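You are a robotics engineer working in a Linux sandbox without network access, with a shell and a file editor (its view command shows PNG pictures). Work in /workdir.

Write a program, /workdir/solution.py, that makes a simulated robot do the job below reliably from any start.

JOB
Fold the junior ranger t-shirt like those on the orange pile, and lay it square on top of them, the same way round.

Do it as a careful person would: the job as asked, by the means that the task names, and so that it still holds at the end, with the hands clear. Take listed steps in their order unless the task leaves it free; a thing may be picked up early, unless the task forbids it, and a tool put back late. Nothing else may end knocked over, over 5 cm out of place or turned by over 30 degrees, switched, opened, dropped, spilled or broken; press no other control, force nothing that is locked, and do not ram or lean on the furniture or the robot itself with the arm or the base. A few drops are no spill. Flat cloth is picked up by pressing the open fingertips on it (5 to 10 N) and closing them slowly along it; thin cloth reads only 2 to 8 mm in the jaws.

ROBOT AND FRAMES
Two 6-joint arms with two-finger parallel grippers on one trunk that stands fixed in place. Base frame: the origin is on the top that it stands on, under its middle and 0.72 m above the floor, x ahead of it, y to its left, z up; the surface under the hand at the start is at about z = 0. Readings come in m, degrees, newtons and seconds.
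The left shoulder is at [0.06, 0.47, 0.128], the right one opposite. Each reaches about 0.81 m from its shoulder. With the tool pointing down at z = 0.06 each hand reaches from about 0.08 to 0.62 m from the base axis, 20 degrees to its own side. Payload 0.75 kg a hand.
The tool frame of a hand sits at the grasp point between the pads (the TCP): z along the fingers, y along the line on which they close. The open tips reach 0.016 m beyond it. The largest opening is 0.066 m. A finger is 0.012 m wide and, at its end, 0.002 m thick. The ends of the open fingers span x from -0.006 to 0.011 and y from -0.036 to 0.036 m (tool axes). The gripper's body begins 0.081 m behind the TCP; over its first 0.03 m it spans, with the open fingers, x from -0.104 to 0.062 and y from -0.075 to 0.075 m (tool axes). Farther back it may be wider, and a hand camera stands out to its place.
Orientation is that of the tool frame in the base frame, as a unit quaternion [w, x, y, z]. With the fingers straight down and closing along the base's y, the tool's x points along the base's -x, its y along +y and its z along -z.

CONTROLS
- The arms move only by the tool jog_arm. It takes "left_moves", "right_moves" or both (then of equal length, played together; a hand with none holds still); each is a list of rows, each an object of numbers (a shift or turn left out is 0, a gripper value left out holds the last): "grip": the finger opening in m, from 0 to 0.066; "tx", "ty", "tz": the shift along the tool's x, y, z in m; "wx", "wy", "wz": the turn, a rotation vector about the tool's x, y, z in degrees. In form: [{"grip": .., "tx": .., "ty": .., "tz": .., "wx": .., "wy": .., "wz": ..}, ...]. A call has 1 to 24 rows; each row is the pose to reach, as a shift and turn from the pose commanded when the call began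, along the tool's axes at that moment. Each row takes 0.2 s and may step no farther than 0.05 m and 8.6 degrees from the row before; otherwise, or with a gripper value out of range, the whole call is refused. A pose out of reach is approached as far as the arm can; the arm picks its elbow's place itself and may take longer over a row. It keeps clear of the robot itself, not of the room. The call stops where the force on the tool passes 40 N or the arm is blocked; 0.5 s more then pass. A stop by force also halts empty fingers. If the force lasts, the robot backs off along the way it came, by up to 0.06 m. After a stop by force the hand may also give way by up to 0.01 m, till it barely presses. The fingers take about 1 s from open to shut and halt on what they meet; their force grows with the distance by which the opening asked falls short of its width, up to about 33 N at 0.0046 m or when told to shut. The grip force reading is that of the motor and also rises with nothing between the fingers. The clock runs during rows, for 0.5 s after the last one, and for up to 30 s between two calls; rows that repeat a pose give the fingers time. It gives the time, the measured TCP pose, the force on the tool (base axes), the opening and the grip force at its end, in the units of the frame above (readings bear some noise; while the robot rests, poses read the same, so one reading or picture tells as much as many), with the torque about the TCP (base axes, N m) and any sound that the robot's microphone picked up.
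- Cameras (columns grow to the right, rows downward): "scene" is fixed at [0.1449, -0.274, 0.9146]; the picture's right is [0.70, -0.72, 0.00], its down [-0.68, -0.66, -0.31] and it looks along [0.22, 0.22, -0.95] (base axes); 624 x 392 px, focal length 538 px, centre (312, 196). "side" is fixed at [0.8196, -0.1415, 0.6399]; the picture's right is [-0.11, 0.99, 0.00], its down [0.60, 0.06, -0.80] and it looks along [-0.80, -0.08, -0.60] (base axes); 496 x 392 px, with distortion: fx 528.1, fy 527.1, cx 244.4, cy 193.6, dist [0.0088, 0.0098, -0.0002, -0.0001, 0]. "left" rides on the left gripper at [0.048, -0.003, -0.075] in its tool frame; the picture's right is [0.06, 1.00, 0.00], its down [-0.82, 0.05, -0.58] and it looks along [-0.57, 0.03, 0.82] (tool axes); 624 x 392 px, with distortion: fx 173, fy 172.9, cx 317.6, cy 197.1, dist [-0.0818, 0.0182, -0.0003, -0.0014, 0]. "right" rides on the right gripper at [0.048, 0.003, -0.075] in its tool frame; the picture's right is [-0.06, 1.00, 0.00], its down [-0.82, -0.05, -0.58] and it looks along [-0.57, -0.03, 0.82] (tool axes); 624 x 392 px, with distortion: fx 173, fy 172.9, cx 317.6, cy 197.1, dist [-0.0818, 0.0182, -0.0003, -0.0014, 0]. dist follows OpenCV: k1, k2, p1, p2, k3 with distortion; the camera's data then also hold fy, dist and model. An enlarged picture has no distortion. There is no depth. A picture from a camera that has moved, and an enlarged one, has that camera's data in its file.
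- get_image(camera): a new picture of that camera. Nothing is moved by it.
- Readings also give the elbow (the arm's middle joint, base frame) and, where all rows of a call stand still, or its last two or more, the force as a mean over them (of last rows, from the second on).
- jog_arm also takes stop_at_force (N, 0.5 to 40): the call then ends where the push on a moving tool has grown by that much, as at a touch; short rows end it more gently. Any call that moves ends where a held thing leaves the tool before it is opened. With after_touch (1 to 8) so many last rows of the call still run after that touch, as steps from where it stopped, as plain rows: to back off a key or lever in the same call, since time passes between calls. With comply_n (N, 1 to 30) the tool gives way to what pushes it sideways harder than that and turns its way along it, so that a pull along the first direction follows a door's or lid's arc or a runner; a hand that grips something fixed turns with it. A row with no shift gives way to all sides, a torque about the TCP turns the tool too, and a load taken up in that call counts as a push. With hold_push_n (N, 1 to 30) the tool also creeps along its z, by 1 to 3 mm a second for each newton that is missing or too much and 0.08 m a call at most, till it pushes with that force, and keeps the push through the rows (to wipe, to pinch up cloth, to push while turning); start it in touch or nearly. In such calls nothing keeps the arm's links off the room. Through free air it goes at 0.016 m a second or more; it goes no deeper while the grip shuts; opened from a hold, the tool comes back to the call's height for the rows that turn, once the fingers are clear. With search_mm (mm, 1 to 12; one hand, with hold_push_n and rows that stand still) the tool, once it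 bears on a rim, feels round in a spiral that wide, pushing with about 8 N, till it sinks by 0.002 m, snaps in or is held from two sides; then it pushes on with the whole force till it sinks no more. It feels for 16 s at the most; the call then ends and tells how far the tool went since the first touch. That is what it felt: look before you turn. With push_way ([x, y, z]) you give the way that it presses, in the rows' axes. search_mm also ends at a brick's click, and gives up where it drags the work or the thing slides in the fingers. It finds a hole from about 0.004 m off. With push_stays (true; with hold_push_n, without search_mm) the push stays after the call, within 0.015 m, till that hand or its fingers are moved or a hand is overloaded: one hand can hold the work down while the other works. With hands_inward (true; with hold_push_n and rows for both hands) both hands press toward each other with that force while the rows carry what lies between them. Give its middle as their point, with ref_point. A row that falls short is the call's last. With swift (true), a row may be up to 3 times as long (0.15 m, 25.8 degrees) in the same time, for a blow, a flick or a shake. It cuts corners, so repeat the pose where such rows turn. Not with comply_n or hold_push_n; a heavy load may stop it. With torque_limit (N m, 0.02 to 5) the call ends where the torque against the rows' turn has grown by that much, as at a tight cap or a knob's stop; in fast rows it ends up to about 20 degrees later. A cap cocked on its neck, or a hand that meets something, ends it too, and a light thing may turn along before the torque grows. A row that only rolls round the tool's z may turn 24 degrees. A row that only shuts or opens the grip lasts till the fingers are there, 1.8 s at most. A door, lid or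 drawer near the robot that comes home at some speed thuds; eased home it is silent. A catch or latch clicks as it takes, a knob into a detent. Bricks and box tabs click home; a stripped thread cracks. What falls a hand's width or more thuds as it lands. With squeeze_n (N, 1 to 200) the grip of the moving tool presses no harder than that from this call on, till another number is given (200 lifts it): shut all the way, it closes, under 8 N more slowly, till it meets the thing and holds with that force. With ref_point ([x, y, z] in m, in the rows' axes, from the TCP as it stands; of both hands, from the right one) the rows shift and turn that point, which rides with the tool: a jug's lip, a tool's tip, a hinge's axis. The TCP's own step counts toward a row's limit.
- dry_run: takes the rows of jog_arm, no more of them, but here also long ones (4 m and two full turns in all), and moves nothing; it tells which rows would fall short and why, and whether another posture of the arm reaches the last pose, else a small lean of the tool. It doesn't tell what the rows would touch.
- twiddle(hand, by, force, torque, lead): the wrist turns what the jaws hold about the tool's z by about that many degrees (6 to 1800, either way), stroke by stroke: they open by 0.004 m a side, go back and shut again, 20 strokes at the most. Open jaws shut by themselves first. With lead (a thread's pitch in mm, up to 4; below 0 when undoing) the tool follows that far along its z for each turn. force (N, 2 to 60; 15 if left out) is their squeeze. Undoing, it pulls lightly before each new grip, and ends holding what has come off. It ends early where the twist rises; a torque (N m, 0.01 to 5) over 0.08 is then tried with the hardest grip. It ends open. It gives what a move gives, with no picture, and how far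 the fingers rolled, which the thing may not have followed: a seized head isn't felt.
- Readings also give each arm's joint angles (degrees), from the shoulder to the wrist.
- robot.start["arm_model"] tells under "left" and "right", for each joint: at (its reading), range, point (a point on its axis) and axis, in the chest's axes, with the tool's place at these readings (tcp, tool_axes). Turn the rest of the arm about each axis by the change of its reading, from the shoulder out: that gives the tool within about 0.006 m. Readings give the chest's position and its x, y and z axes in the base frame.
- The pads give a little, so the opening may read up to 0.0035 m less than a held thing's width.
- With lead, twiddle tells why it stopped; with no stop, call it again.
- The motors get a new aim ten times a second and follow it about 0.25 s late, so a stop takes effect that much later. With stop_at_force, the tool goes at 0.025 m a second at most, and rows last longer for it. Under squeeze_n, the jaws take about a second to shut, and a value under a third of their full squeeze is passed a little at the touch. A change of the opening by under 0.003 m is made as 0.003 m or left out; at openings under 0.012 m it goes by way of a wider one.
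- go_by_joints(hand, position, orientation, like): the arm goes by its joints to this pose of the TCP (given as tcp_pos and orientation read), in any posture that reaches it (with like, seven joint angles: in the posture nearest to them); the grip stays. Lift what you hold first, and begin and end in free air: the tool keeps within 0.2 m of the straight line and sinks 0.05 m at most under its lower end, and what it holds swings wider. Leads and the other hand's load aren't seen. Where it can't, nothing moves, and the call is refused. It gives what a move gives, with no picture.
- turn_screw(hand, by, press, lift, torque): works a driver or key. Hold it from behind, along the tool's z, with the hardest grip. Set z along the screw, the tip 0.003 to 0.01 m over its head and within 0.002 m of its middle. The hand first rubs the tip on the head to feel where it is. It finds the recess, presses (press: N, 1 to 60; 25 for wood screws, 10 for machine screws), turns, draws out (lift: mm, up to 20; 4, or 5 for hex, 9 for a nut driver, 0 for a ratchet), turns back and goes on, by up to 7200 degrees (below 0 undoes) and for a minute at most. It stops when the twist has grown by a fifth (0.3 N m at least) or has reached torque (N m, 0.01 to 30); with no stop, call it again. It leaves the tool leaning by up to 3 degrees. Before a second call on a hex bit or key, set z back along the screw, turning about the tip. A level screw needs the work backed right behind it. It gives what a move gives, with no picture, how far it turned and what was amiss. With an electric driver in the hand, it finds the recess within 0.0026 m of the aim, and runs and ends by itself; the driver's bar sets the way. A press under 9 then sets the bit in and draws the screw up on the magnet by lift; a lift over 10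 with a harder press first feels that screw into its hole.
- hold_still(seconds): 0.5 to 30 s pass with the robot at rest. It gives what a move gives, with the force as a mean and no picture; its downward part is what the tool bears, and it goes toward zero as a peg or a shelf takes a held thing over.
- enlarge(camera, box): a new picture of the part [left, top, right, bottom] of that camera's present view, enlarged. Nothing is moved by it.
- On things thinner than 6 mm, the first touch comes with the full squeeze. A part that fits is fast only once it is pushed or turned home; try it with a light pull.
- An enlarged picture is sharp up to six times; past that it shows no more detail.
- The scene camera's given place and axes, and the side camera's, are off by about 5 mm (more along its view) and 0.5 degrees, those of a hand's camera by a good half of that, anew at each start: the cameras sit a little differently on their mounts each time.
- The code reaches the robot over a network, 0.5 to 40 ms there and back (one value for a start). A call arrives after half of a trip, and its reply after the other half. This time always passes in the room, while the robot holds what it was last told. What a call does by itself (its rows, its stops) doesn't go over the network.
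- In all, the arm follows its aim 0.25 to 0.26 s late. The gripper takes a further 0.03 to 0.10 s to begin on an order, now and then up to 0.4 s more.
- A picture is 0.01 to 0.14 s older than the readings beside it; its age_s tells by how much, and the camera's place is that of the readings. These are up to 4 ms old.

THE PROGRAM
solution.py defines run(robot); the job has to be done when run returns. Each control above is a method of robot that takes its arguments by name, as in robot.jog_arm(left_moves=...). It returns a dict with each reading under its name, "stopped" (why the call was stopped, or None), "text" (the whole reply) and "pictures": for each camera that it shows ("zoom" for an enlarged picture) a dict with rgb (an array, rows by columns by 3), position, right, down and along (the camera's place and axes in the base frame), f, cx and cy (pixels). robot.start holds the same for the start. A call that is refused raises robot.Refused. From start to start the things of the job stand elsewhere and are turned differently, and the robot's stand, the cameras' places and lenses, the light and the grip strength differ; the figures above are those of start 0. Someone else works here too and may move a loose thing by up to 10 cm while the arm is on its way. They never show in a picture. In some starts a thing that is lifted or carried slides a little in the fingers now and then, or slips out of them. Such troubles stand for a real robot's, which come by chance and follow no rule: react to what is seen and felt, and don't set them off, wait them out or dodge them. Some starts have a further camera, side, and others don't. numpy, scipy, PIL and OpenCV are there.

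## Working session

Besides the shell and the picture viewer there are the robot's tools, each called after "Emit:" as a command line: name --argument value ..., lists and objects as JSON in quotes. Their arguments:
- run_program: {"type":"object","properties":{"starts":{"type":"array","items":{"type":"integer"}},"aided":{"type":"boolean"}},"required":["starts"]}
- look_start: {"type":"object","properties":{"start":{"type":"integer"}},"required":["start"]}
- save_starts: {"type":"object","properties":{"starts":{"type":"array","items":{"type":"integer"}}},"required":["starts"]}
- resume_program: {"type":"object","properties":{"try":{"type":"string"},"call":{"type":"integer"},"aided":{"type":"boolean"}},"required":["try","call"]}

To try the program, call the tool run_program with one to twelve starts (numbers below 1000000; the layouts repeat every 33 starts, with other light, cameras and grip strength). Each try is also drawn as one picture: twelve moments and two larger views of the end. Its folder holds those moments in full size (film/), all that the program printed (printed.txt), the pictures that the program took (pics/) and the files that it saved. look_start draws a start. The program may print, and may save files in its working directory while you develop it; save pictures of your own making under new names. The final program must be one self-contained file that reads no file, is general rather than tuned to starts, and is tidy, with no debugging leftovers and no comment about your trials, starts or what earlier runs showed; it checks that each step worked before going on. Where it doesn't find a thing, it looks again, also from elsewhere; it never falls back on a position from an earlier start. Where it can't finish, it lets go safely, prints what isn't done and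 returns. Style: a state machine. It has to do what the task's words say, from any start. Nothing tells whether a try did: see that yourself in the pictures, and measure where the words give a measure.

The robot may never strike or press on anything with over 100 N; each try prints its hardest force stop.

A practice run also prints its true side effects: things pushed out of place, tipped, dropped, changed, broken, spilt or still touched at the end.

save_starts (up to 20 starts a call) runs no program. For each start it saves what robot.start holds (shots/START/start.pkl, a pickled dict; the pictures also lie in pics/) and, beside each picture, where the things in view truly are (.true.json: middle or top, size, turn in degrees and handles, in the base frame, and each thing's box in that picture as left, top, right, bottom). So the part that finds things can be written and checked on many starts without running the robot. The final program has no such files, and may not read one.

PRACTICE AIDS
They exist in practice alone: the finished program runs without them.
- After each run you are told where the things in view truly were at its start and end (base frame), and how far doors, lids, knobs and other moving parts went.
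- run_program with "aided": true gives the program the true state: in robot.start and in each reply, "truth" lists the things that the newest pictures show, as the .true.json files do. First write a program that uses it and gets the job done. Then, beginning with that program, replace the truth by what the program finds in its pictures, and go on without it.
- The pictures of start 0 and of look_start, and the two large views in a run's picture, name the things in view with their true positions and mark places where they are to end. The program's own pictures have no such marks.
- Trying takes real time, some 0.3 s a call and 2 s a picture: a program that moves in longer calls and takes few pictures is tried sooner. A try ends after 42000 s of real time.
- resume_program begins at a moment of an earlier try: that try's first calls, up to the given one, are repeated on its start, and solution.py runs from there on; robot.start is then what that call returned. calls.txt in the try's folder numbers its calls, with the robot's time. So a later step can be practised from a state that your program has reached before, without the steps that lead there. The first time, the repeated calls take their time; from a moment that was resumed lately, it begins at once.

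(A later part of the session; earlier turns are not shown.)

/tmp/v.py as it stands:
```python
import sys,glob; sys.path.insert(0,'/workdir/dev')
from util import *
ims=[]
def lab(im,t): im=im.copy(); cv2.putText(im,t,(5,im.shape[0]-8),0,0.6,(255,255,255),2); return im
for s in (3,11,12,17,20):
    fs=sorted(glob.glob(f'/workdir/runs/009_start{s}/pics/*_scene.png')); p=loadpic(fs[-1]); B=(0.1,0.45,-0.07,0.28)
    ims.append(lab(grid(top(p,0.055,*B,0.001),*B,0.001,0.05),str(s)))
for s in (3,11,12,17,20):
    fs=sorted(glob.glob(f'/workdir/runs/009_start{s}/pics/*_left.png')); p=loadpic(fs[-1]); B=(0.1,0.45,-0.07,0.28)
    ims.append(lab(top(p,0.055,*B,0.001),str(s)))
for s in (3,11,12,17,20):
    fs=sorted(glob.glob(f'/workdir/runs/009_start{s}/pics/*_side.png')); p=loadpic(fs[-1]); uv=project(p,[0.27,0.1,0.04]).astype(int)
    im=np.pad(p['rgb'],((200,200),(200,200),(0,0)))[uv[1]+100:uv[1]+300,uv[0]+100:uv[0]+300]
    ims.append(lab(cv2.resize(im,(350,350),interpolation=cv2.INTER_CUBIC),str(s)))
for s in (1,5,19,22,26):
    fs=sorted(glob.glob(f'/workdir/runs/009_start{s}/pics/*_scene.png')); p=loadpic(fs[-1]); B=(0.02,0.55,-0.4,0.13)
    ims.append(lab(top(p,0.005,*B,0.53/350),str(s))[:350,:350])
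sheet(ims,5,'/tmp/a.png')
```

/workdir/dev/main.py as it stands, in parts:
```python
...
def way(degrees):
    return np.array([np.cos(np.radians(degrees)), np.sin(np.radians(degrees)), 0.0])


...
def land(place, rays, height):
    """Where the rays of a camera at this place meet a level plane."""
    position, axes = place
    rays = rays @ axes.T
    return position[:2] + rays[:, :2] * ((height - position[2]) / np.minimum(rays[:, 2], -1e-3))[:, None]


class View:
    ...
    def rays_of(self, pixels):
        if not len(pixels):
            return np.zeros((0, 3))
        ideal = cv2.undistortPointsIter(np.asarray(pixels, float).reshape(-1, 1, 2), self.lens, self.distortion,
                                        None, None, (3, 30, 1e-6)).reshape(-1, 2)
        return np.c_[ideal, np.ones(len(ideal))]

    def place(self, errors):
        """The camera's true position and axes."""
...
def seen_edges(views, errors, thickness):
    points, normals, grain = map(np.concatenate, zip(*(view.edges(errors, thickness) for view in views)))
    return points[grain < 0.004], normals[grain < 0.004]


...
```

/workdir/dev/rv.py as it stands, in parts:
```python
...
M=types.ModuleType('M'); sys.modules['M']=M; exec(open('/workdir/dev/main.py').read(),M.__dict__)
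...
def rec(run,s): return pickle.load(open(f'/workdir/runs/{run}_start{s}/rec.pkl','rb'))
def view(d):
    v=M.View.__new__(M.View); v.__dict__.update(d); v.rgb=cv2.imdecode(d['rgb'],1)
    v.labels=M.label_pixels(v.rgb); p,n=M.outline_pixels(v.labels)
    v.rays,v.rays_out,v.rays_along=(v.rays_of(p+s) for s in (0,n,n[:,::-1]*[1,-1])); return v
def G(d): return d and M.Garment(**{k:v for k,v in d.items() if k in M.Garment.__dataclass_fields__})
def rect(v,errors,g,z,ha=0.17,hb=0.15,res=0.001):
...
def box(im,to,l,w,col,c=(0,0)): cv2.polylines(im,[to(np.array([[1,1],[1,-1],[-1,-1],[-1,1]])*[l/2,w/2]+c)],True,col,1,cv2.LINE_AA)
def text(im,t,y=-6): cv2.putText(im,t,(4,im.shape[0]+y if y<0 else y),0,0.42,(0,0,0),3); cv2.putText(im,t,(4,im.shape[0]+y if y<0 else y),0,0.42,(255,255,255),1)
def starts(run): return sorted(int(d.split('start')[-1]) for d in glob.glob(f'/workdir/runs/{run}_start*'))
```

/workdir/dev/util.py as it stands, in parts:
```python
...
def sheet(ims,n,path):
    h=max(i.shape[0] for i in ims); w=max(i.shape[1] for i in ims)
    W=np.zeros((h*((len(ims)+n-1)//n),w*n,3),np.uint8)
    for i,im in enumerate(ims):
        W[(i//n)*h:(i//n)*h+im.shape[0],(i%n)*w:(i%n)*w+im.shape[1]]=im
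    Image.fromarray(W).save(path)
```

```bash
cd /workdir/dev && sed -n 282,520p main.py
```

```text
    cloth = (warmth > np.clip(level, 0.24, 0.42)).astype(np.uint8)
    cloth = cv2.morphologyEx(cloth, cv2.MORPH_OPEN, np.ones((5, 5), np.uint8))
    table = blue > max(1.6 * np.median(blue[cloth > 0]) if cloth.any() else 0, 60)
    cv2.drawContours(cloth, cv2.findContours(cloth, cv2.RETR_EXTERNAL, cv2.CHAIN_APPROX_NONE)[0], -1, 1, -1)
    return np.where(cloth > 0, 1, np.where(table, -1, 0)).astype(np.float32)


def outline_pixels(labels):
    """Points where cloth borders on bare table, and their outward normals."""
    cloth = (labels > 0).astype(np.uint8)
    dark = cv2.morphologyEx((labels == 0).astype(np.uint8), cv2.MORPH_OPEN, np.ones((3, 3), np.uint8))
    hidden = np.pad(cv2.dilate(dark, np.ones((7, 7), np.uint8))[2:-2, 2:-2], 2, constant_values=1)
    contours = cv2.findContours(cloth, cv2.RETR_EXTERNAL, cv2.CHAIN_APPROX_NONE)[0]
    points = np.concatenate([c[:, 0] for c in contours if len(c) > 30] + [np.zeros((0, 2), int)])
    points = points[hidden[points[:, 1], points[:, 0]] == 0]
    slope = cv2.GaussianBlur(cloth.astype(np.float32), (0, 0), 2.5)
    normals = -np.dstack([cv2.Sobel(slope, -1, 1, 0), cv2.Sobel(slope, -1, 0, 1)])[points[:, 1], points[:, 0]]
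    length = np.linalg.norm(normals, axis=1)
    normals = normals[length > 0] / length[length > 0, None]
    return points[length > 0] + 0.5 * normals, normals


def land(place, rays, height):
    """Where the rays of a camera at this place meet a level plane."""
    position, axes = place
    rays = rays @ axes.T
    return position[:2] + rays[:, :2] * ((height - position[2]) / np.minimum(rays[:, 2], -1e-3))[:, None]


class View:
    """One picture. Its methods take the errors that calibrate() finds."""

    def __init__(self, hands, camera):
        picture = hands.robot.get_image(camera=camera)["pictures"][camera]
        self.camera = camera
        self.position = np.asarray(picture["position"], float)
        self.axes = np.stack([picture["right"], picture["down"], picture["along"]], axis=1).astype(float)
        self.lens = np.array([[picture["f"], 0, picture["cx"] - 0.5],
                              [0, picture.get("fy", picture["f"]), picture["cy"] - 0.5], [0, 0, 1]])
        self.distortion = np.asarray(picture.get("dist", np.zeros(5)), float)
        if camera in HANDS:
            arm = hands.arms[camera]
            self.tcp, self.jacobian = arm.read_pose[0], arm.forward(arm.joints)[2]
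        self.labels = label_pixels(picture["rgb"])
        points, normals = outline_pixels(self.labels)
        self.rays, self.rays_out, self.rays_along = (
            self.rays_of(points + step) for step in (0, normals, normals[:, ::-1] * [1, -1]))

    def rays_of(self, pixels):
        if not len(pixels):
            return np.zeros((0, 3))
        ideal = cv2.undistortPointsIter(np.asarray(pixels, float).reshape(-1, 1, 2), self.lens, self.distortion,
                                        None, None, (3, 30, 1e-6)).reshape(-1, 2)
        return np.c_[ideal, np.ones(len(ideal))]

    def place(self, errors):
        """The camera's true position and axes."""
        if self.camera not in HANDS:
            return self.position + errors[:3], turn(errors[3:6]) @ self.axes
        own = errors[6 + 12 * HANDS.index(self.camera):][:12]
        error = self.jacobian @ own[:6]
        spin = turn(error[3:])
        return (self.tcp + error[:3] + spin @ (self.position + self.axes @ own[6:9] - self.tcp),
                spin @ self.axes @ turn(own[9:]))

    def edges(self, errors, thickness):
        """The outline of cloth this thick on the table: points, outward normals and size of a pixel."""
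        place = self.place(errors)
        top, foot = max(thickness - 0.006, thickness / 2), min(0.005, thickness / 2)
        points, out, along = (land(place, rays, top) for rays in (self.rays, self.rays_out, self.rays_along))
        normals = (along - points)[:, ::-1] * [1, -1]
        normals /= np.linalg.norm(normals, axis=1, keepdims=True) + 1e-12
        grain = np.sum((out - points) * normals, axis=1)
        normals *= np.sign(grain)[:, None]
        facing = np.sum(normals * (place[0][:2] - points), axis=1) > 0
        return np.where(facing[:, None], land(place, self.rays, foot), points), normals, np.abs(grain)

    def labels_at(self, errors, points):
        """The labels of a grid of points; 0 where they are not seen well."""
        position, axes = self.place(errors)
        rays = (points - position).reshape(-1, 3)
        local = rays @ axes
        length = np.linalg.norm(rays, axis=1)
        seen = (local[:, 2] > 0.42 * length) & (-rays[:, 2] > 0.42 * length)
        local[~seen] = UP
        pixels = cv2.projectPoints(local, np.zeros(3), np.zeros(3), self.lens, self.distortion)[0][:, 0]
        pixels[~seen] = -10
        return cv2.remap(self.labels, pixels.reshape(*points.shape[:2], 2).astype(np.float32), None,
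                         cv2.INTER_NEAREST)


def calibrate(scene, views, shirt):
    """Errors of the cameras and joints that make all views of the flat shirt agree.

    They are the scene camera's shift and turn, then for each hand six joint
    offsets and its camera's shift and turn.
    """
    spread = np.r_[[0.005] * 3, [0.008] * 3,
                   np.tile(np.r_[np.radians([1, 1, 1, 3, 2.5, 4]), [0.0015] * 3, [0.003] * 3], 2)]
    errors = np.zeros(30)
    on_shirt = np.flatnonzero(shirt.match(*scene.edges(errors, LAYER)[:2], 0.012)[1])

    def misses(trial):
        return np.concatenate([
            np.sum((land(view.place(trial), own, LAYER / 2) - land(scene.place(trial), other, LAYER / 2))
                   * normals, axis=1) / noise for view, own, other, normals, noise in pairs])

    for gate in (0.04, 0.03, 0.02, 0.012, 0.007, 0.004, 0.003):
        known, known_normals, _ = (part[on_shirt] for part in scene.edges(errors, LAYER))
        tree, pairs = cKDTree(np.c_[known, 1.5 * gate * known_normals]), []
        for view in views:
            points, normals, grain = (part[::3] for part in view.edges(errors, LAYER))
            distance, nearest = tree.query(np.c_[points, 1.5 * gate * normals])
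            good = (distance < gate + 1.5 * grain) & (grain < 0.006)
            pairs.append((view, view.rays[::3][good], scene.rays[on_shirt[nearest[good]]],
                          known_normals[nearest[good]], np.hypot(grain[good], 0.0012)))
        for _ in range(2):
            miss = misses(errors)
            slope = np.stack([(misses(errors + 0.01 * step) - miss) / 0.01 for step in np.diag(spread)], axis=1)
            weight = 0.15 / (1 + (miss * 0.004 / gate) ** 2)
            errors = errors - spread * np.linalg.solve(slope.T @ (slope * weight[:, None]) + np.eye(30),
                                                       slope.T @ (weight * miss) + errors / spread)
    return errors if min(len(pair[1]) for pair in pairs) >= 25 else None


# ---------------------------------------------------------------- garments

def cut_pattern(length=np.inf, width=np.inf, half=PATTERN):
    """The closed outline of a shirt folded to this length and width, about its middle."""
    for axis, limit in ((0, length), (1, width / 2)):
        beyond = np.flatnonzero(half[:, axis] > limit)
        if len(beyond):
            inner, outer = half[beyond[0] - 1], half[beyond[0]]
            crossing = inner + (outer - inner) * (limit - inner[axis]) / (outer[axis] - inner[axis])
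            half = np.r_[half[:beyond[0]], [crossing], [(half[-1, 0], limit)] if axis else np.zeros((0, 2))]
    half = half - [half[:, 0].max() / 2, 0]
    return np.r_[half, half[:0:-1] * [1, -1]][::-1]


@dataclass(frozen=True)
class Garment:
    """An outline lying on the table. Its heading points from the collar to the hem."""
    shape: np.ndarray
    thickness: float
    centre: np.ndarray = None
    heading: float = 0.0
    support: float = 0.0        # share of the outline that the pictures confirm
    sharpness: float = 0.0      # how closely they do

    @property
    def length(self):
        return np.ptp(self.shape[:, 0])

    @property
    def width(self):
        """Width of the body, without the sleeves."""
        return np.ptp(self.shape[self.shape[:, 0] > self.shape[:, 0].max() - 1e-6, 1])

    def at(self, along, left):
        return self.centre + along * way(self.heading) + left * way(self.heading + 90)

    def corners(self):
        return self.at(self.shape[:, :1], self.shape[:, 1:])[:, :2]

    def rim(self, counts=None):
        """Closely spaced points of the outline, their outward normals, and how many each side has."""
        starts = self.corners()
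        sides = np.roll(starts, -1, axis=0) - starts
        lengths = np.linalg.norm(sides, axis=1)
        counts = np.ceil(lengths / 0.002).astype(int) if counts is None else counts
        parts = np.concatenate([(np.arange(count) + 0.5) / count for count in counts])[:, None]
        return (np.repeat(starts, counts, axis=0) + parts * np.repeat(sides, counts, axis=0),
                np.repeat(sides[:, ::-1] * [1, -1] / lengths[:, None], counts, axis=0), counts)

    def match(self, points, normals, gate):
        """For each edge point the nearest point of the rim, and whether it belongs to it."""
        rim, rim_normals, _ = self.rim()
        distance, nearest = cKDTree(np.c_[rim, 1.3 * gate * rim_normals]).query(np.c_[points, 1.3 * gate * normals])
        return nearest, distance < gate


def seen_edges(views, errors, thickness):
    points, normals, grain = map(np.concatenate, zip(*(view.edges(errors, thickness) for view in views)))
    return points[grain < 0.004], normals[grain < 0.004]


def search(views, errors, garment, other=None):
    """The rough place where the outline best holds cloth and is ringed by table, or None.

    A garment that has a place is looked for near it; the other garment is left out.
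    """
    cell, corner = 0.005, np.array([-0.15, -0.7, garment.thickness / 2])
    grid = corner + cell * np.stack([*np.mgrid[:180, :280], np.zeros((180, 280))], axis=-1)
    ground = np.clip(sum(view.labels_at(errors, grid) for view in views), -1, 1)
    if other is not None:
        cv2.fillPoly(ground, [np.round((other.corners() - corner[:2]) / cell)[:, ::-1].astype(np.int32)], -0.5)
    anywhere = garment.centre is None
    allowed = anywhere or np.linalg.norm((grid - garment.centre)[..., :2], axis=-1) < 0.16
    radius = int(np.linalg.norm(garment.shape, axis=1).max() / cell) + 7
    best, found = 0.45, None
    for heading in garment.heading + (np.arange(-180, 180, 4) if anywhere else np.arange(-44, 45, 4)):
        inside = np.zeros((2 * radius + 1,) * 2, np.float32)
        corners = replace(garment, centre=np.zeros(3), heading=heading).corners()
        cv2.fillPoly(inside, [np.round(corners / cell + radius)[:, ::-1].astype(np.int32)], 1)
        ring = cv2.dilate(inside, np.ones((11, 11), np.uint8)) - inside
        score = allowed * cv2.filter2D(ground, -1, (inside / inside.sum() - ring / ring.sum()) / 2,
                                       borderType=cv2.BORDER_CONSTANT)
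        if score.max() > best:
            best = score.max()
            found = replace(garment, centre=flat(grid.reshape(-1, 3)[score.argmax()]), heading=heading)
    return found


def fit(views, errors, garment, stretch):
    """Shift, turn and stretch (by about that share) the outline till it lies on the seen edges."""
    points, normals = seen_edges(views, errors, garment.thickness)

    def changed(change):
        return replace(garment, shape=garment.shape * (1 + change[3:]), centre=garment.centre + flat(change),
                       heading=wrap(garment.heading + np.degrees(change[2])))

    def misses(trial):
        rim, rim_normals, _ = changed(trial).rim(counts)
        miss = np.sum((points[good] - rim[nearest[good]]) * rim_normals[nearest[good]], axis=1)
        return np.r_[miss / (0.4 * gate), trial * np.r_[33, 33, 3, np.ones(2) / stretch]]

    change = np.zeros(5)
    for gate in (0.025, 0.015, 0.009, 0.006):
        counts = changed(change).rim()[2]
        nearest, good = changed(change).match(points, normals, gate)
        change = least_squares(misses, change, loss="soft_l1", x_scale=0.01, max_nfev=8).x
    result = changed(change)
    nearest, good = result.match(points, normals, 0.008)
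    near, close = (result.match(points, normals, gate)[1].sum() for gate in (0.02, 0.004))
    return replace(result, support=len(np.unique(nearest[good] // 4)) * 4 / counts.sum(),
                   sharpness=close / max(near, 1))


def locate(views, errors, garment, other=None, stretch=0.003):
```

```bash
cd /workdir/dev && sed -n 520,625p main.py; cat fake.py; cat rv.py
```

```text
def locate(views, errors, garment, other=None, stretch=0.003):
    """The garment as these views show it, or None."""
    rough = search(views, errors, garment, other)
    if rough is None:
        return None
    turns = (0, 180) if garment.centre is None else (0,)
    found = max((fit(views, errors, replace(rough, heading=rough.heading + extra), stretch) for extra in turns),
                key=lambda candidate: candidate.support * candidate.sharpness)
    return found if found.support > 0.4 else None


def apart(one, other):
    return np.linalg.norm(one.centre - other.centre), abs(wrap(one.heading - other.heading))


# ---------------------------------------------------------------- the job

class Job:
    """The state machine. Each state does one step, checks it and returns the next state."""

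    def __init__(self, robot):
        self.hands = Hands(robot)
        self.left, self.right = self.hands.left, self.hands.right
        self.errors = np.zeros(30)
        self.shirt = None       # the shirt, flat or halved, while it lies on the table
        self.pile = None
        self.home = None        # the pile as it stood before it was slid
        self.holds = None       # where the left and the right hand took the cloth
        self.stacked = False
        self.visits = Counter()
        self.faults = []

    # ---- looking

    def look(self, *cameras):
        return [View(self.hands, camera) for camera in cameras]

    def look_down(self, point, yaw, height=0.33):
        """A view from the left hand with this point in the part that its fingers leave free."""
        self.hands.move(grip=WIDE_OPEN, left=[self.left.reach(point + 0.02 * way(yaw) + height * UP, yaw)])
        return self.look("left")

    def look_around(self):
        """Views from ever new places over the table."""
        for y in (0.35, 0.15, 0.5):
            self.hands.move(grip=WIDE_OPEN, left=[self.left.reach(np.array([0.33, y, 0.36]), -90)],
                            right=[self.right.reach(np.array([0.33, -y - 0.05, 0.36]), 90)])
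            yield self.look("left", "right", "scene")

    def find(self, name, garment, views, other=None, stretch=0.003):
        """Locate a garment in these views, else in further ones."""
        more = self.look_around()
        while (found := locate(views, self.errors, garment, other, stretch)) is None:
            extra = next(more, None)
            if extra is None:
                raise Trouble(f"the {name} was not found")
            views = views[-3:] + extra
        return found

    def across_pile(self):
        """The left hand's yaw for a look across the pile."""
        return wrap(2 * self.pile.heading) / 2 - 90

    def check_pile(self):
        views = self.look_down(self.pile.centre, self.across_pile())
        self.pile = self.find("pile", self.pile, views, self.shirt)

    def park(self):
        self.hands.move(grip=WIDE_OPEN, left=[self.left.reach(PARKED["left"], -90, 15)],
                        right=[self.right.reach(PARKED["right"], 60)])

    # ---- handling

    def holding(self, least=0.001):
        return min(self.left.width, self.right.width) > least

    def carry(self, step, route):
        """Take the two pinches through a list of (left, right) poses; the cloth must stay in both."""
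        self.hands.move(step=step, **dict(zip(HANDS, zip(*route))))
        if not self.holding():
            raise Trouble("the shirt slipped out of the fingers")

    def put_back(self):
        """Undo a pinch that has not taken the cloth well."""
        self.hands.move(step=0.02, **{hand: [self.hands.shifted(hand, up=-0.015)] for hand in HANDS})
        self.hands.play({hand: [(None, 0.04)] for hand in HANDS})
        self.hands.move(**{hand: [self.hands.shifted(hand, up=0.1)] for hand in HANDS})

    def from_foot(self, points):
        """Distance from the left arm's foot."""
        return np.linalg.norm((points - self.left.pivots[0])[..., :2], axis=-1)

    def push_pile(self, side, distance, swing, raised):
        """Push with both open fingertips on the lowest shirt, this far and steering by swing.

        side is the push's direction from the pile's heading, a multiple of 90.
        """
        pile = self.pile
        deep, wide = (pile.width, pile.length) if side % 180 else (pile.length, pile.width)
        swing = np.clip(swing, -np.degrees(10 * distance), np.degrees(10 * distance))
        gyration = (pile.length ** 2 + pile.width ** 2) / 12
        offset = np.clip(-gyration * np.radians(swing) / distance, 0.045 - wide / 2, wide / 2 - 0.045)
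        centre, heading = pile.centre, wrap(pile.heading + side)
        backwards = abs(wrap(heading + swing / 2 + 45)) > 90     # keeps the wrist away from its stops

        def hand(gap, height):
import sys,os; sys.path.insert(0,'/workdir/dev')
from util import load, project
import numpy as np, cv2
from scipy.spatial.transform import Rotation as Rot
class Fake:
    class Refused(Exception): pass
    def __init__(s,n,G):
        s.G=G; s.start=load(n); s.a={h:G['Arm'](s.start,h) for h in ('left','right')}; s.st=dict(s.start); s.t=0; s.trace=[]
        s.mount={}
        for h,a in s.a.items():
            p=s.start['pictures'][h]; s.mount[h]=(a.told[1].T@(np.array(p['position'])-a.told[0]),{k:a.told[1].T@np.array(p[k]) for k in('right','down','along')})
        Ga,cut,way=G['Garment'],G['cut_pattern'],G['way']; px,py,pa=G['PILE'][n%33]
        s.pile=Ga(cut(0.222,0.172),0.042,np.array([px,py,0]),pa); s.flat=Ga(cut(),0.004,np.array([0.4905,-0.053,0])-0.224*way(12),12); s.shirt=s.flat; s.shut=0
    def jog_arm(s,hold_push_n=None,**kw):
        n=0; G=s.G
        for h,a in s.a.items():
            rows=kw.get(h+'_moves')
            if not rows: continue
            p0,R0=a.told; pp,RR=p0,R0; n=len(rows); assert n<=24
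            for r in rows:
                p=p0+R0@[r['tx'],r['ty'],r['tz']]; R=R0@Rot.from_rotvec([r['wx'],r['wy'],r['wz']],degrees=True).as_matrix()
                assert np.linalg.norm(p-pp)<=0.05 and np.degrees(Rot.from_matrix(RR.T@R).magnitude())<=8.6,(p,pp)
                pp,RR=p,R; q0=a.joints; a.joints=a.inverse(p,R,a.joints); x,Q,_=a.forward(a.joints); miss=np.linalg.norm(x-p)+0.1*Rot.from_matrix(Q.T@R).magnitude()
                s.trace.append((s.t,h,p,R,a.joints.copy(),miss,np.abs(a.joints-q0).max(),G['_S']['state']))
                if 'grip' in r: a.width=max(r['grip'],0.007)
            if hold_push_n and a.width>0.01: p=p+R[:,2]*np.clip(p[2]-(0.058 if G['_S']['state']=='measure_pile' else 0.019),0,0.002*n)
            a.told=p,R; q=np.zeros(7); q[a.used]=a.joints; x=Rot.from_matrix(R).as_quat()
            s.st.update({h+'_tcp_pos':p,h+'_orientation':[x[3],*x[:3]],h+'_joint angles':q,h+'_width':a.width})
        st=G['_S']['state']
        if st=='halve': s.shirt=G['Garment'](G['cut_pattern'](0.23),0.01,G['CREASE_SPOT']-0.115*G['way'](88),88)
        if st=='stack' and s.shirt is not None: s.shirt=None; s.pile=G['replace'](s.pile,thickness=0.063)
        s.t+=0.2*n+0.5; s.st.update(clock=s.t,stopped=None); return dict(s.st)
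    def get_image(s,camera):
        if camera=='side': camera='scene'; return {'pictures':{'side':s.get_image('scene')['pictures']['scene']}}
        G=s.G; job=G['_S']['job']
        if G['_S']['state'] in('fetch_pile','return_pile') and job.pile is not None and job.home is not None: s.pile=G['replace'](s.pile,centre=job.pile.centre,heading=job.pile.heading)
        p=dict(s.start['pictures'][camera])
        if camera in s.a:
            x,R=s.a[camera].told; p['position']=x+R@s.mount[camera][0]
            for k,v in s.mount[camera][1].items(): p[k]=R@v
        im=np.full((392,624,3),(170,165,155),np.uint8)
        v=G['View'].__new__(G['View']); v.lens=np.array([[p['f'],0,p['cx']-.5],[0,p.get('fy',p['f']),p['cy']-.5],[0,0,1]]); v.distortion=np.asarray(p.get('dist',np.zeros(5)),float)
        if camera not in s.__dict__: s.__dict__[camera]=v.rays_of(np.stack(np.meshgrid(np.arange(624),np.arange(392)),-1).reshape(-1,2))
        A=np.stack([p['right'],p['down'],p['along']],1)
        for g in (s.shirt,s.pile):
            if g is None: continue
            m=np.zeros((1400,1600),np.uint8); cv2.fillPoly(m,[np.round((g.corners()+[0.4,0.8])[:,::-1]*1000).astype(np.int32)],1)
            for z in {min(0.005,g.thickness/2),g.thickness/2,max(g.thickness-0.006,g.thickness/2)}:
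                P=(G['land']((np.array(p['position']),A),s.__dict__[camera],z)+[0.4,0.8])*1000
                im[cv2.remap(m,P[:,::-1].reshape(392,624,2).astype(np.float32),None,cv2.INTER_NEAREST)>0]=(160,80,35)
        if camera in s.a: im[250:]=20
        p['rgb']=im; return {'pictures':{camera:p}}
def one(n):
    G={'__name__':'sol'}; import types; m=types.ModuleType('sol'); sys.modules['sol']=m; G=m.__dict__; exec(open('/workdir/solution.py').read(),G)
    os.makedirs(f'/tmp/fake/{n}',exist_ok=True); os.chdir(f'/tmp/fake/{n}')
    open('log.txt','w'); f=Fake(n,G); G['run'](f); L=open('log.txt').read()
    o=f'{n} t {f.t:.0f} last {G["_S"]["state"]} pushes {L.count("PUSH")} jump {max(t[6] for t in f.trace):.0f}'; seen=set()
    for t in f.trace:
        c=np.array([[x,y,z] for x in (-0.104,0.062) for y in (-0.075,0.075) for z in (-0.081,-0.111)])@t[3].T+t[2]
        if (t[5]>0.003 or t[6]>25 or c[:,2].min()<0.02) and (t[0],t[1]) not in seen: seen.add((t[0],t[1])); o+=f'\n    {t[7]} {t[0]:.1f} {t[1]} {t[2].round(3)} {t[4].round()} miss {t[5]:.3f} jump {t[6]:.0f} low {c[:,2].min():.3f}'
    return o
if __name__=='__main__':
    from multiprocessing import Pool
    cv2.setNumThreads(1)
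    with Pool(4) as P: print('\n'.join(P.map(one,list(map(int,sys.argv[1:])),1)))
"""helpers for rec.pkl"""
import sys,glob,pickle,types; sys.path.insert(0,'/workdir/dev')
import numpy as np, cv2
from util import sheet
M=types.ModuleType('M'); sys.modules['M']=M; exec(open('/workdir/dev/main.py').read(),M.__dict__)
np.set_printoptions(suppress=True,precision=3,linewidth=170)
def rec(run,s): return pickle.load(open(f'/workdir/runs/{run}_start{s}/rec.pkl','rb'))
def view(d):
    v=M.View.__new__(M.View); v.__dict__.update(d); v.rgb=cv2.imdecode(d['rgb'],1)
    v.labels=M.label_pixels(v.rgb); p,n=M.outline_pixels(v.labels)
    v.rays,v.rays_out,v.rays_along=(v.rays_of(p+s) for s in (0,n,n[:,::-1]*[1,-1])); return v
def G(d): return d and M.Garment(**{k:v for k,v in d.items() if k in M.Garment.__dataclass_fields__})
def rect(v,errors,g,z,ha=0.17,hb=0.15,res=0.001):
    a,b=np.meshgrid(np.arange(ha,-ha,-res),np.arange(hb,-hb,-res),indexing='ij')
    P=g.at(a[...,None],b[...,None])+z*M.UP; pos,A=v.place(errors); L=(P-pos).reshape(-1,3)@A
    bad=L[:,2]<0.3*np.linalg.norm(L,axis=1); L[bad]=[0,0,1]
    px=cv2.projectPoints(L,np.zeros(3),np.zeros(3),v.lens,v.distortion)[0][:,0]; px[bad]=-10
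    im=cv2.remap(v.rgb,px.reshape(*a.shape,2).astype(np.float32),None,cv2.INTER_CUBIC)
    im=np.clip(im*(200/np.percentile(im,95)),0,255).astype(np.uint8)
    to=lambda Q:np.round(np.c_[(hb-Q[:,1])/res,(ha-Q[:,0])/res]).astype(np.int32)
    return im,to
def box(im,to,l,w,col,c=(0,0)): cv2.polylines(im,[to(np.array([[1,1],[1,-1],[-1,-1],[-1,1]])*[l/2,w/2]+c)],True,col,1,cv2.LINE_AA)
def text(im,t,y=-6): cv2.putText(im,t,(4,im.shape[0]+y if y<0 else y),0,0.42,(0,0,0),3); cv2.putText(im,t,(4,im.shape[0]+y if y<0 else y),0,0.42,(255,255,255),1)
def starts(run): return sorted(int(d.split('start')[-1]) for d in glob.glob(f'/workdir/runs/{run}_start*'))
```

```bash
cd /workdir/dev && cat > /tmp/p.py <<'E'
from rv import *
ims=[]
for s in starts('019')[:4]:
    R=rec('019',s); e=R['loc'][-1]['errors']
    b=[d for d in R['views'] if d['state']=='take_side' and d['camera']=='left'][0]
    a=[d for d in R['views'] if d['state']=='inspect']
    g=G([l for l in R['loc'] if l['state']=='take_side'][0]['found'])
    for d,z in ((b,.042),(a[0],.06),(a[1],.06)):
        im,to=rect(view(d),e,g,z,0.15,0.14,0.0008); box(im,to,g.length,g.width,(0,255,255)); text(im,str(s)); ims.append(im)
sheet(ims,6,'/tmp/a.png')
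E
cp /tmp/p.py w12.py; python3 w12.py
```

```text
(no output)
```

View /tmp/a.png

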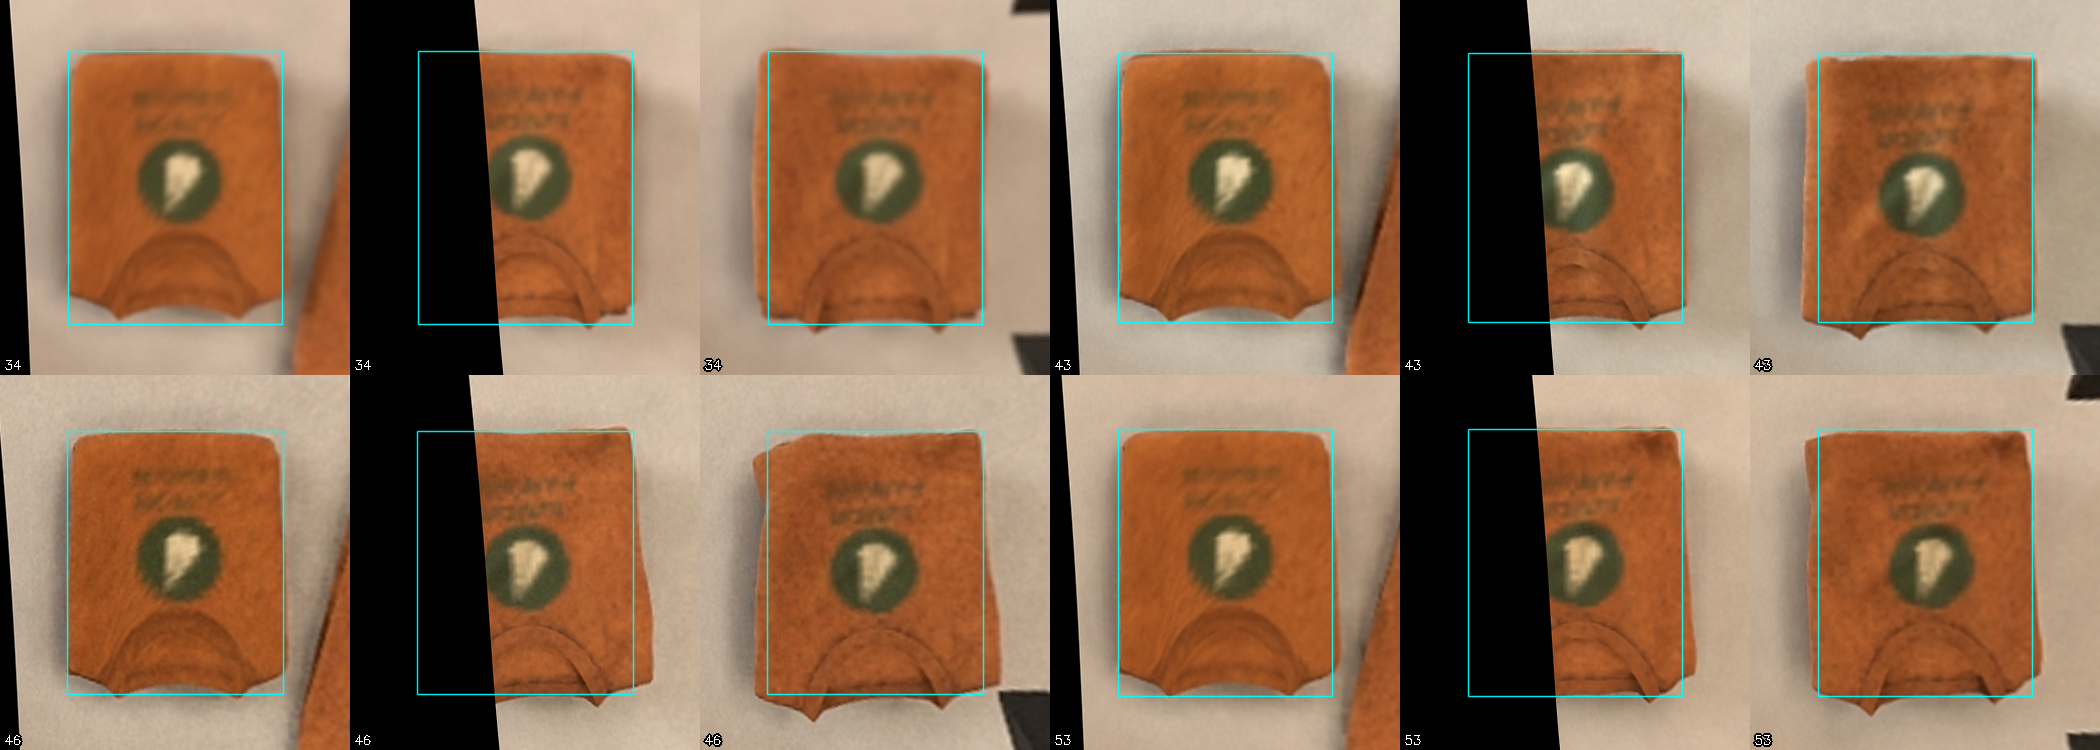

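```bash
cd /workdir/dev && cat > w13.py <<'E'
from rv import *
ims=[]
for s in starts('019')[:4]:
    R=rec('019',s); e=R['loc'][-1]['errors']
    a=[d for d in R['views'] if d['state']=='stack' and d['camera']=='scene']
    g=G([l for l in R['loc'] if l['state']=='take_side'][0]['found'])
    for d in a:
        im,to=rect(view(d),e,g,0.058,0.17,0.17,0.0009); box(im,to,g.length,g.width,(0,255,255)); text(im,str(s)); ims.append(im)
sheet(ims,4,'/tmp/a.png')
E
python3 w13.py; cat w10.py; python3 w10.py 019
```

```text
"""statistics per lay"""
from rv import *
for run in sys.argv[1:]:
  X=[]
  for s in starts(run):
    R=rec(run,s); V=[d for d in R['views'] if d['state']=='stack' and d['camera']=='scene']+[d for d in R['views'] if d['state']=='inspect'][-1:]
    l=[l for l in R['loc'] if l['state']=='take_side' and l['garment']['thickness']>.015]
    if len(V)<5: continue
    P=sorted([t for t in R['views'][l[-1]['ids'][-1]]['truth'] if 'size' in t],key=lambda t:-t['centre'][2]); h=P[0]['yaw']-90; B=np.c_[M.way(h),M.way(h+90)]; f=lambda p:(np.array(p)-P[0]['centre'])@B*1000
    X.append([[t['lies_open']*1000,t['centre'][2]*1000,*f(t['neck']),*np.concatenate([f(c) for c in t['corners']])] for t in ([t for t in d['truth'] if 'size' not in t][0] for d in V)])
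  X=np.array(X); print(run,X.shape,'open z | neck | FL | NL | NR | FR')
  for k in range(X.shape[1]): print(k,' '.join(f'{m:.0f}±{d:.0f}'+(' |' if i%2 else '') for i,(m,d) in enumerate(zip(X[:,k].mean(0),X[:,k].std(0)))))
019 (12, 5, 12) open z | neck | FL | NL | NR | FR
0 259±6 57±1 | -110±3 -4±5 | 95±8 92±5 | -109±5 84±5 | -99±8 -74±8 | 102±2 -73±4 |
1 259±5 56±1 | -109±3 -3±5 | 99±6 88±4 | -106±5 90±3 | -101±9 -72±12 | 101±2 -73±4 |
2 258±4 56±1 | -109±3 -2±6 | 100±7 84±5 | -105±6 94±5 | -103±11 -69±13 | 101±2 -72±4 |
3 259±5 56±1 | -110±3 -4±5 | 98±6 90±4 | -108±6 89±5 | -104±11 -70±12 | 101±2 -72±5 |
4 281±5 54±1 | -110±3 -3±6 | 97±6 92±4 | -108±6 90±5 | -96±6 -93±5 | 102±4 -81±7 |
```

View /tmp/a.png

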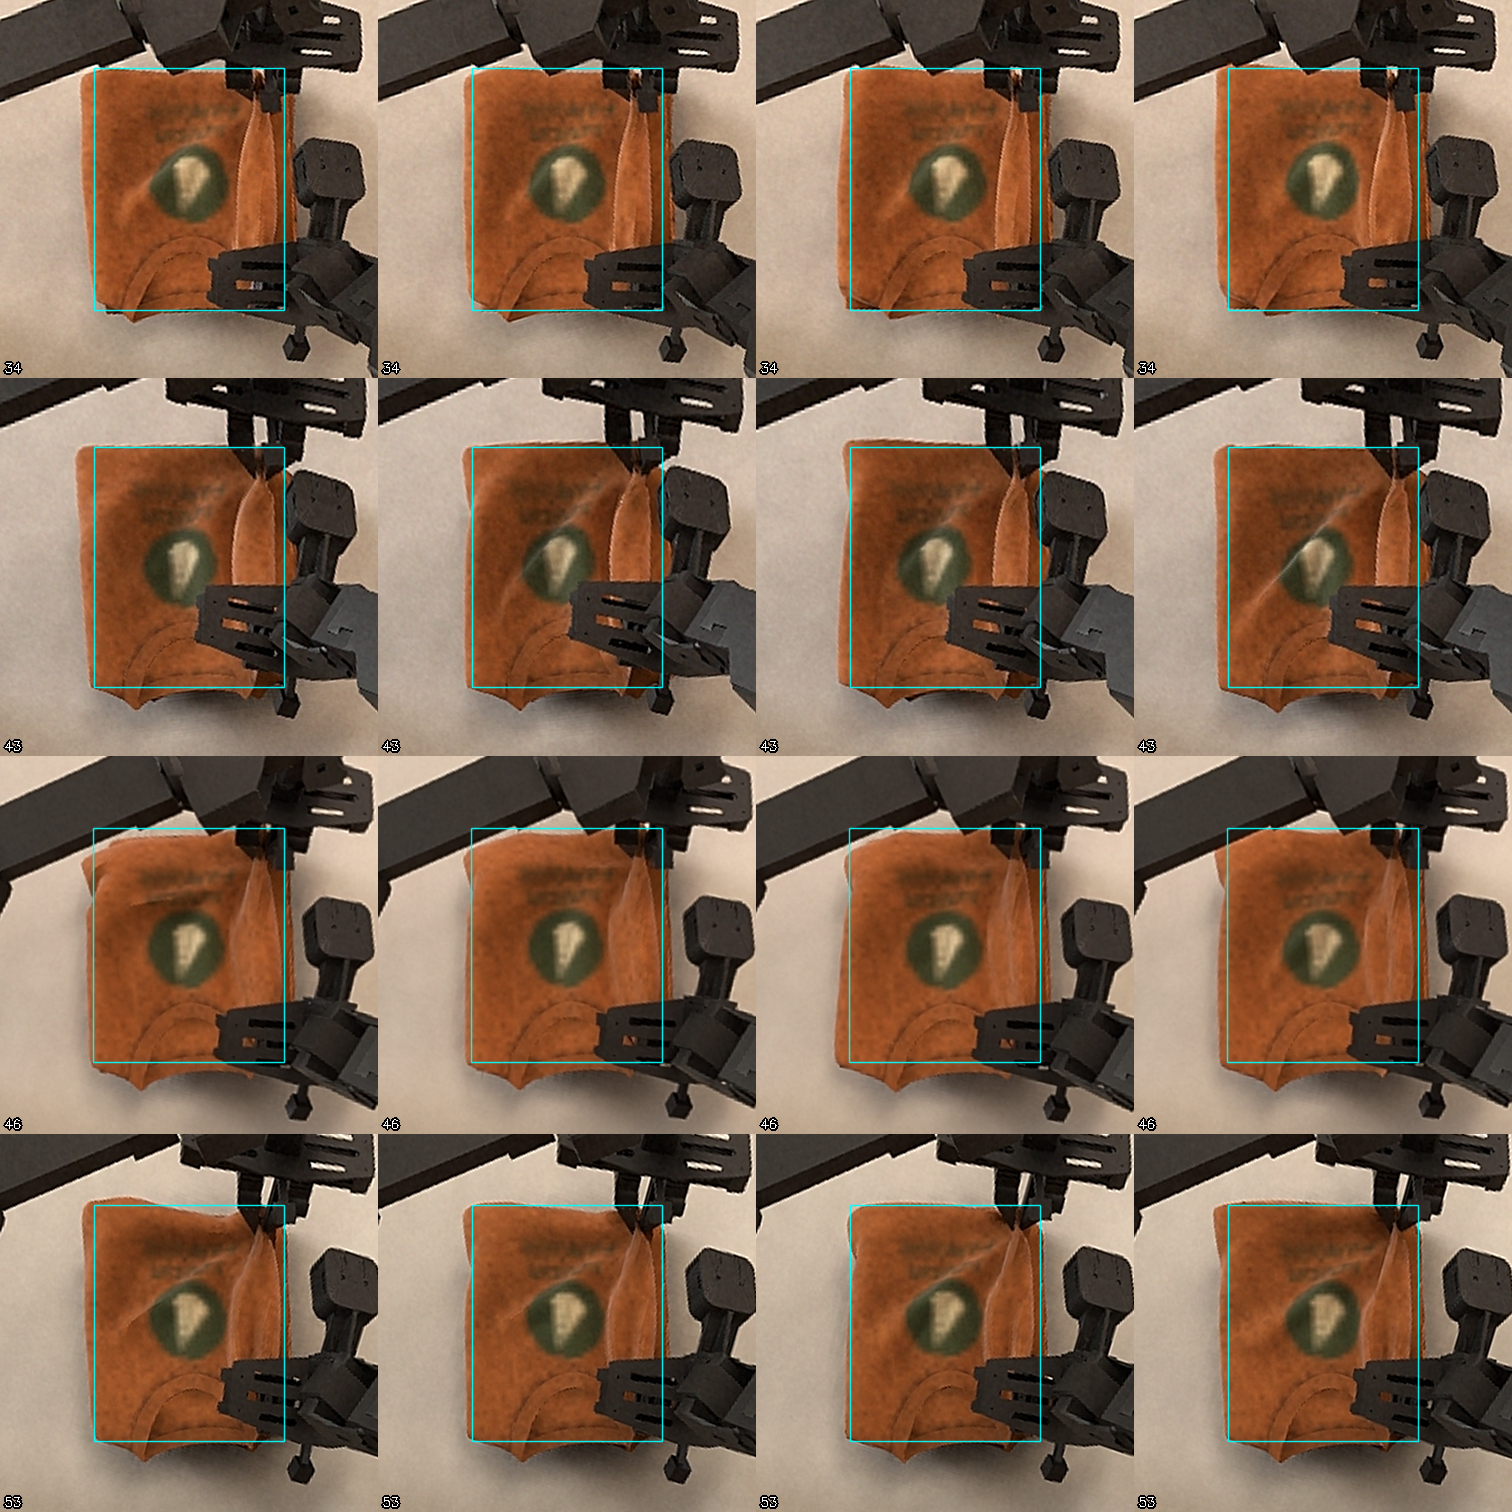

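```bash
cd /workdir/dev && cp main.py main_019.py && cp v.py v19.py && cat > w14.py <<'E'
from rv import *
def printspot(v,e,g,z):
    soft=cv2.GaussianBlur(v.rgb.astype(np.float32),(0,0),0.7); r,gr,b=soft.transpose(2,0,1)
    m=((gr>0.92*r)&(v.labels>0)).astype(np.uint8)
    P=M.land(v.place(e),v.rays_of(np.argwhere(m)[:,::-1]),z)
    L=(P-g.centre[:2])@np.c_[M.way(g.heading),M.way(g.heading+90)][:2]
    L=L[np.linalg.norm(L,axis=1)<0.08]
    return np.round(np.median(L,0)*1000) if len(L) else None,len(L)
def over(v,e,g):
    P,N=M.seen_edges([v],e,g.thickness+0.021)
    L=(P-g.centre[:2])@np.c_[M.way(g.heading),M.way(g.heading+90)][:2]
    L=L[np.linalg.norm(L,axis=1)<0.3]
    f=lambda x:int(np.sort(x)[-5]*1000)
    return f(L[:,0]-g.length/2),f(L[:,1]-g.width/2),f(-L[:,0]-g.length/2),f(-L[:,1]-g.width/2)
for run in sys.argv[1:]:
  for s in starts(run):
    R=rec(run,s); e=R['loc'][-1]['errors']
    a=[d for d in R['views'] if d['state']=='stack' and d['camera']=='scene']
    l=[l for l in R['loc'] if l['state']=='take_side'][0]; g=G(l['found'])
    b=[view(R['views'][i]) for i in l['ids']]
    ins=[view(d) for d in R['views'] if d['state']=='inspect'][:2]
    print(s,f'{g.length:.3f} {g.width:.3f}',*(printspot(v,e,g,.042) for v in b),'|',*(over(view(d),e,g) for d in a),printspot(view(a[-1]),e,g,.06),'|',*(over(v,e,g) for v in ins),printspot(ins[1],e,g,.06))
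E
python3 w14.py 019 018 | sed 's/array//g; s/np.int64//g'
```

```text
34 0.218 0.171 (([  3., -11.]), 493) (([ 4., -4.]), 362) | (0, 12, 5, 0) (0, 7, 6, 0) (1, 12, 3, 0) (1, 12, 0, 0) (([ 2., -3.]), 581) | (1, -54, 2, 4) (2, 12, 5, 5) (([ 3., -2.]), 399)
43 0.215 0.171 (([-0., -9.]), 524) (([ 5., -5.]), 635) | (2, 17, 4, -61) (5, 16, 3, -31) (7, 21, 1, -54) (2, 20, 6, -51) (None, 0) | (3, -55, 3, 6) (0, 14, 10, 5) (([-7.,  1.]), 703)
46 0.211 0.172 (([ 1., -9.]), 526) (([ 2., -2.]), 438) | (-6, 8, 18, 0) (-5, 6, 17, 0) (-4, 13, 19, 0) (-2, 9, 18, 0) (([-8., -1.]), 591) | (3, -51, 7, 17) (0, 11, 18, 16) (([-9.,  1.]), 474)
53 0.213 0.171 (([ 1., -7.]), 667) (([ 4., -5.]), 425) | (6, 10, 8, 0) (2, 11, 10, 0) (2, 10, 6, 0) (3, 12, 9, 0) (([-4., -1.]), 662) | (3, -61, 3, 11) (0, 9, 12, 7) (([-7., -4.]), 376)
56 0.212 0.173 (([ 2., -6.]), 725) (([ 5., -1.]), 910) | (0, 6, 7, -39) (-2, 10, 6, 0) (0, 9, 5, 0) (1, 5, 5, 0) (([ -1., -12.]), 801) | (0, -56, 8, 12) (-4, 5, 13, 12) (([-5., -6.]), 875)
57 0.213 0.173 (([ 2., -5.]), 755) (([ 4., -3.]), 501) | (3, 6, 10, 0) (4, 6, 10, -2) (2, 5, 10, -3) (3, 2, 13, -1) (([-14.,   2.]), 776) | (6, -66, 7, 8) (3, 5, 15, 6) (([-19.,   8.]), 493)
58 0.213 0.170 (([-1., -6.]), 674) (([ 5., -4.]), 515) | (0, 5, -2, -1) (0, 11, 0, -1) (2, 16, 0, 0) (0, 10, 0, 0) (None, 0) | (0, -66, 8, 15) (-1, 3, 12, 15) (([-3., -7.]), 466)
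59 0.218 0.175 (([ 2., -6.]), 445) (([5., 1.]), 807) | (0, 9, 11, 0) (0, 9, 8, 0) (-2, 13, 8, 0) (-4, 9, 10, 0) (([-1.,  7.]), 493) | (0, -53, 0, 3) (-4, 16, 15, 0) (([-6., 15.]), 816)
60 0.216 0.173 (([ 2., -7.]), 578) (([ 5., -4.]), 345) | (0, 11, 3, -4) (4, 16, 2, -4) (8, 20, 0, -4) (2, 12, 8, -4) (None, 0) | (2, -68, 4, 6) (0, 6, 11, 7) (([-16.,   5.]), 381)
61 0.218 0.175 (([ 4., -3.]), 538) (([ 6., -3.]), 522) | (0, 10, 11, -2) (2, 4, 11, -2) (3, 5, 11, -2) (3, 4, 12, -2) (([-7.,  7.]), 597) | (7, -63, 6, 4) (4, 6, 14, 1) (([-9.,  9.]), 713)
62 0.214 0.171 (([ 2., -6.]), 832) (([ 4., -3.]), 632) | (0, 6, 10, -1) (3, 10, 3, -1) (4, 8, 3, -1) (3, 9, 6, -1) (([1., 1.]), 850) | (2, -64, 7, 10) (-1, 13, 12, 5) (([-4., -2.]), 703)
63 0.218 0.175 (([ 4., -2.]), 780) (([ 6., -3.]), 732) | (4, 12, 2, 0) (8, 10, -18, 0) (7, 10, -15, -1) (5, 9, -15, 0) (([4., 1.]), 818) | (3, -61, 3, 7) (1, 7, 7, 10) (([2., 2.]), 678)
34 0.220 0.170 (([  3., -11.]), 493) (([ 4., -5.]), 354) | (1, 19, -2, 0) (-1, 5, -2, 0) (-3, 6, -2, 0) (-2, 16, -2, 0) (([ 6., -4.]), 410) | (10, -56, 1, 8) (14, 17, 2, 8) (([ 2., -2.]), 257)
43 0.215 0.171 (([-0., -9.]), 540) (([ 5., -4.]), 621) | (31, 24, 2, -60) (34, 7, 2, -61) (37, 6, 2, -67) (31, 17, 2, -60) (([ 5., 21.]), 502) | (23, -53, -2, 6) (30, 19, -1, 8) (([ 4., 14.]), 582)
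46 0.212 0.172 (([ 1., -8.]), 529) (([ 3., -5.]), 466) | (4, 13, 2, 0) (5, 3, 2, 0) (3, 0, 1, 0) (5, 12, 1, 0) (([ 2., -5.]), 483) | (9, -49, 3, 10) (13, 17, 2, 11) (([-1., -7.]), 373)
47 0.213 0.172 (([ 3., -9.]), 574) (([ 3., -4.]), 503) | (6, 21, 3, 0) (11, 12, -1, -1) (9, 14, 2, 0) (8, 18, 6, -1) (([1., 7.]), 703) | (2, -57, 8, 3) (5, 16, 10, 4) (([-5.,  4.]), 567)
48 0.217 0.175 (([ -2., -12.]), 116) (([ 4., -0.]), 461) | (0, 19, -33, -1) (0, -114, -89, 0) (2, -113, -87, 0) (1, -102, -86, 0) (([-9., -1.]), 179) | (5, -64, 4, 5) (6, 14, 8, 6) (([-10.,   4.]), 500)
49 0.218 0.175 (([ 2., -5.]), 721) (([ 6., -1.]), 469) | (2, -77, -70, 0) (4, 0, -74, 0) (2, 1, -72, 0) (3, -74, -72, 0) (([2., 0.]), 718) | (8, -68, 0, 0) (20, 17, 0, 0) (([2., 2.]), 387)
50 0.217 0.171 (([ 4., -7.]), 736) (([ 5., -3.]), 780) | (-20, 20, 7, -119) (-24, 11, 1, -127) (-19, 9, 5, -114) (-24, 13, 7, -122) (([-1., -0.]), 700) | (6, -50, 5, 16) (11, 14, 5, 18) (([-1., -7.]), 667)
51 0.215 0.174 (([ 3., -6.]), 807) (([ 3., -3.]), 366) | (10, 24, 0, 0) (16, 9, -1, 0) (16, 9, 3, 0) (11, 18, 5, 0) (([-4.,  6.]), 898) | (7, -59, 5, 3) (13, 18, 6, 3) (([-6., 16.]), 388)
52 0.216 0.172 (([  2., -11.]), 417) (([ 5., -5.]), 445) | (23, 26, -2, -64) (27, 6, -7, -57) (16, 15, -3, -62) (16, 18, -3, -58) (None, 0) | (6, -57, 4, 13) (9, 12, 4, 11) (([-3., -5.]), 351)
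53 0.213 0.172 (([ 1., -7.]), 681) (([ 5., -5.]), 422) | (22, 20, -1, -1) (27, 9, 0, -1) (26, 5, 0, -1) (25, 19, 0, 0) (([8., 0.]), 696) | (13, -63, 2, 6) (28, 16, -1, 8) (([7., 0.]), 383)
54 0.211 0.173 (([ 1., -5.]), 1148) (([ 2., -0.]), 669) | (14, 19, 0, 0) (18, 10, 0, 0) (15, 8, 0, 0) (11, 17, 3, 0) (([ 1., -5.]), 1061) | (4, -53, 7, 10) (16, 22, 7, 9) (([-5.,  0.]), 604)
55 0.215 0.169 (([  3., -11.]), 484) (([ 4., -5.]), 542) | (10, 16, 1, 0) (19, 5, -2, 0) (15, 6, 0, 0) (11, 12, 4, 0) (([-6., 11.]), 487) | (2, -59, 8, 4) (9, 15, 7, 5) (([-10.,   9.]), 512)
```

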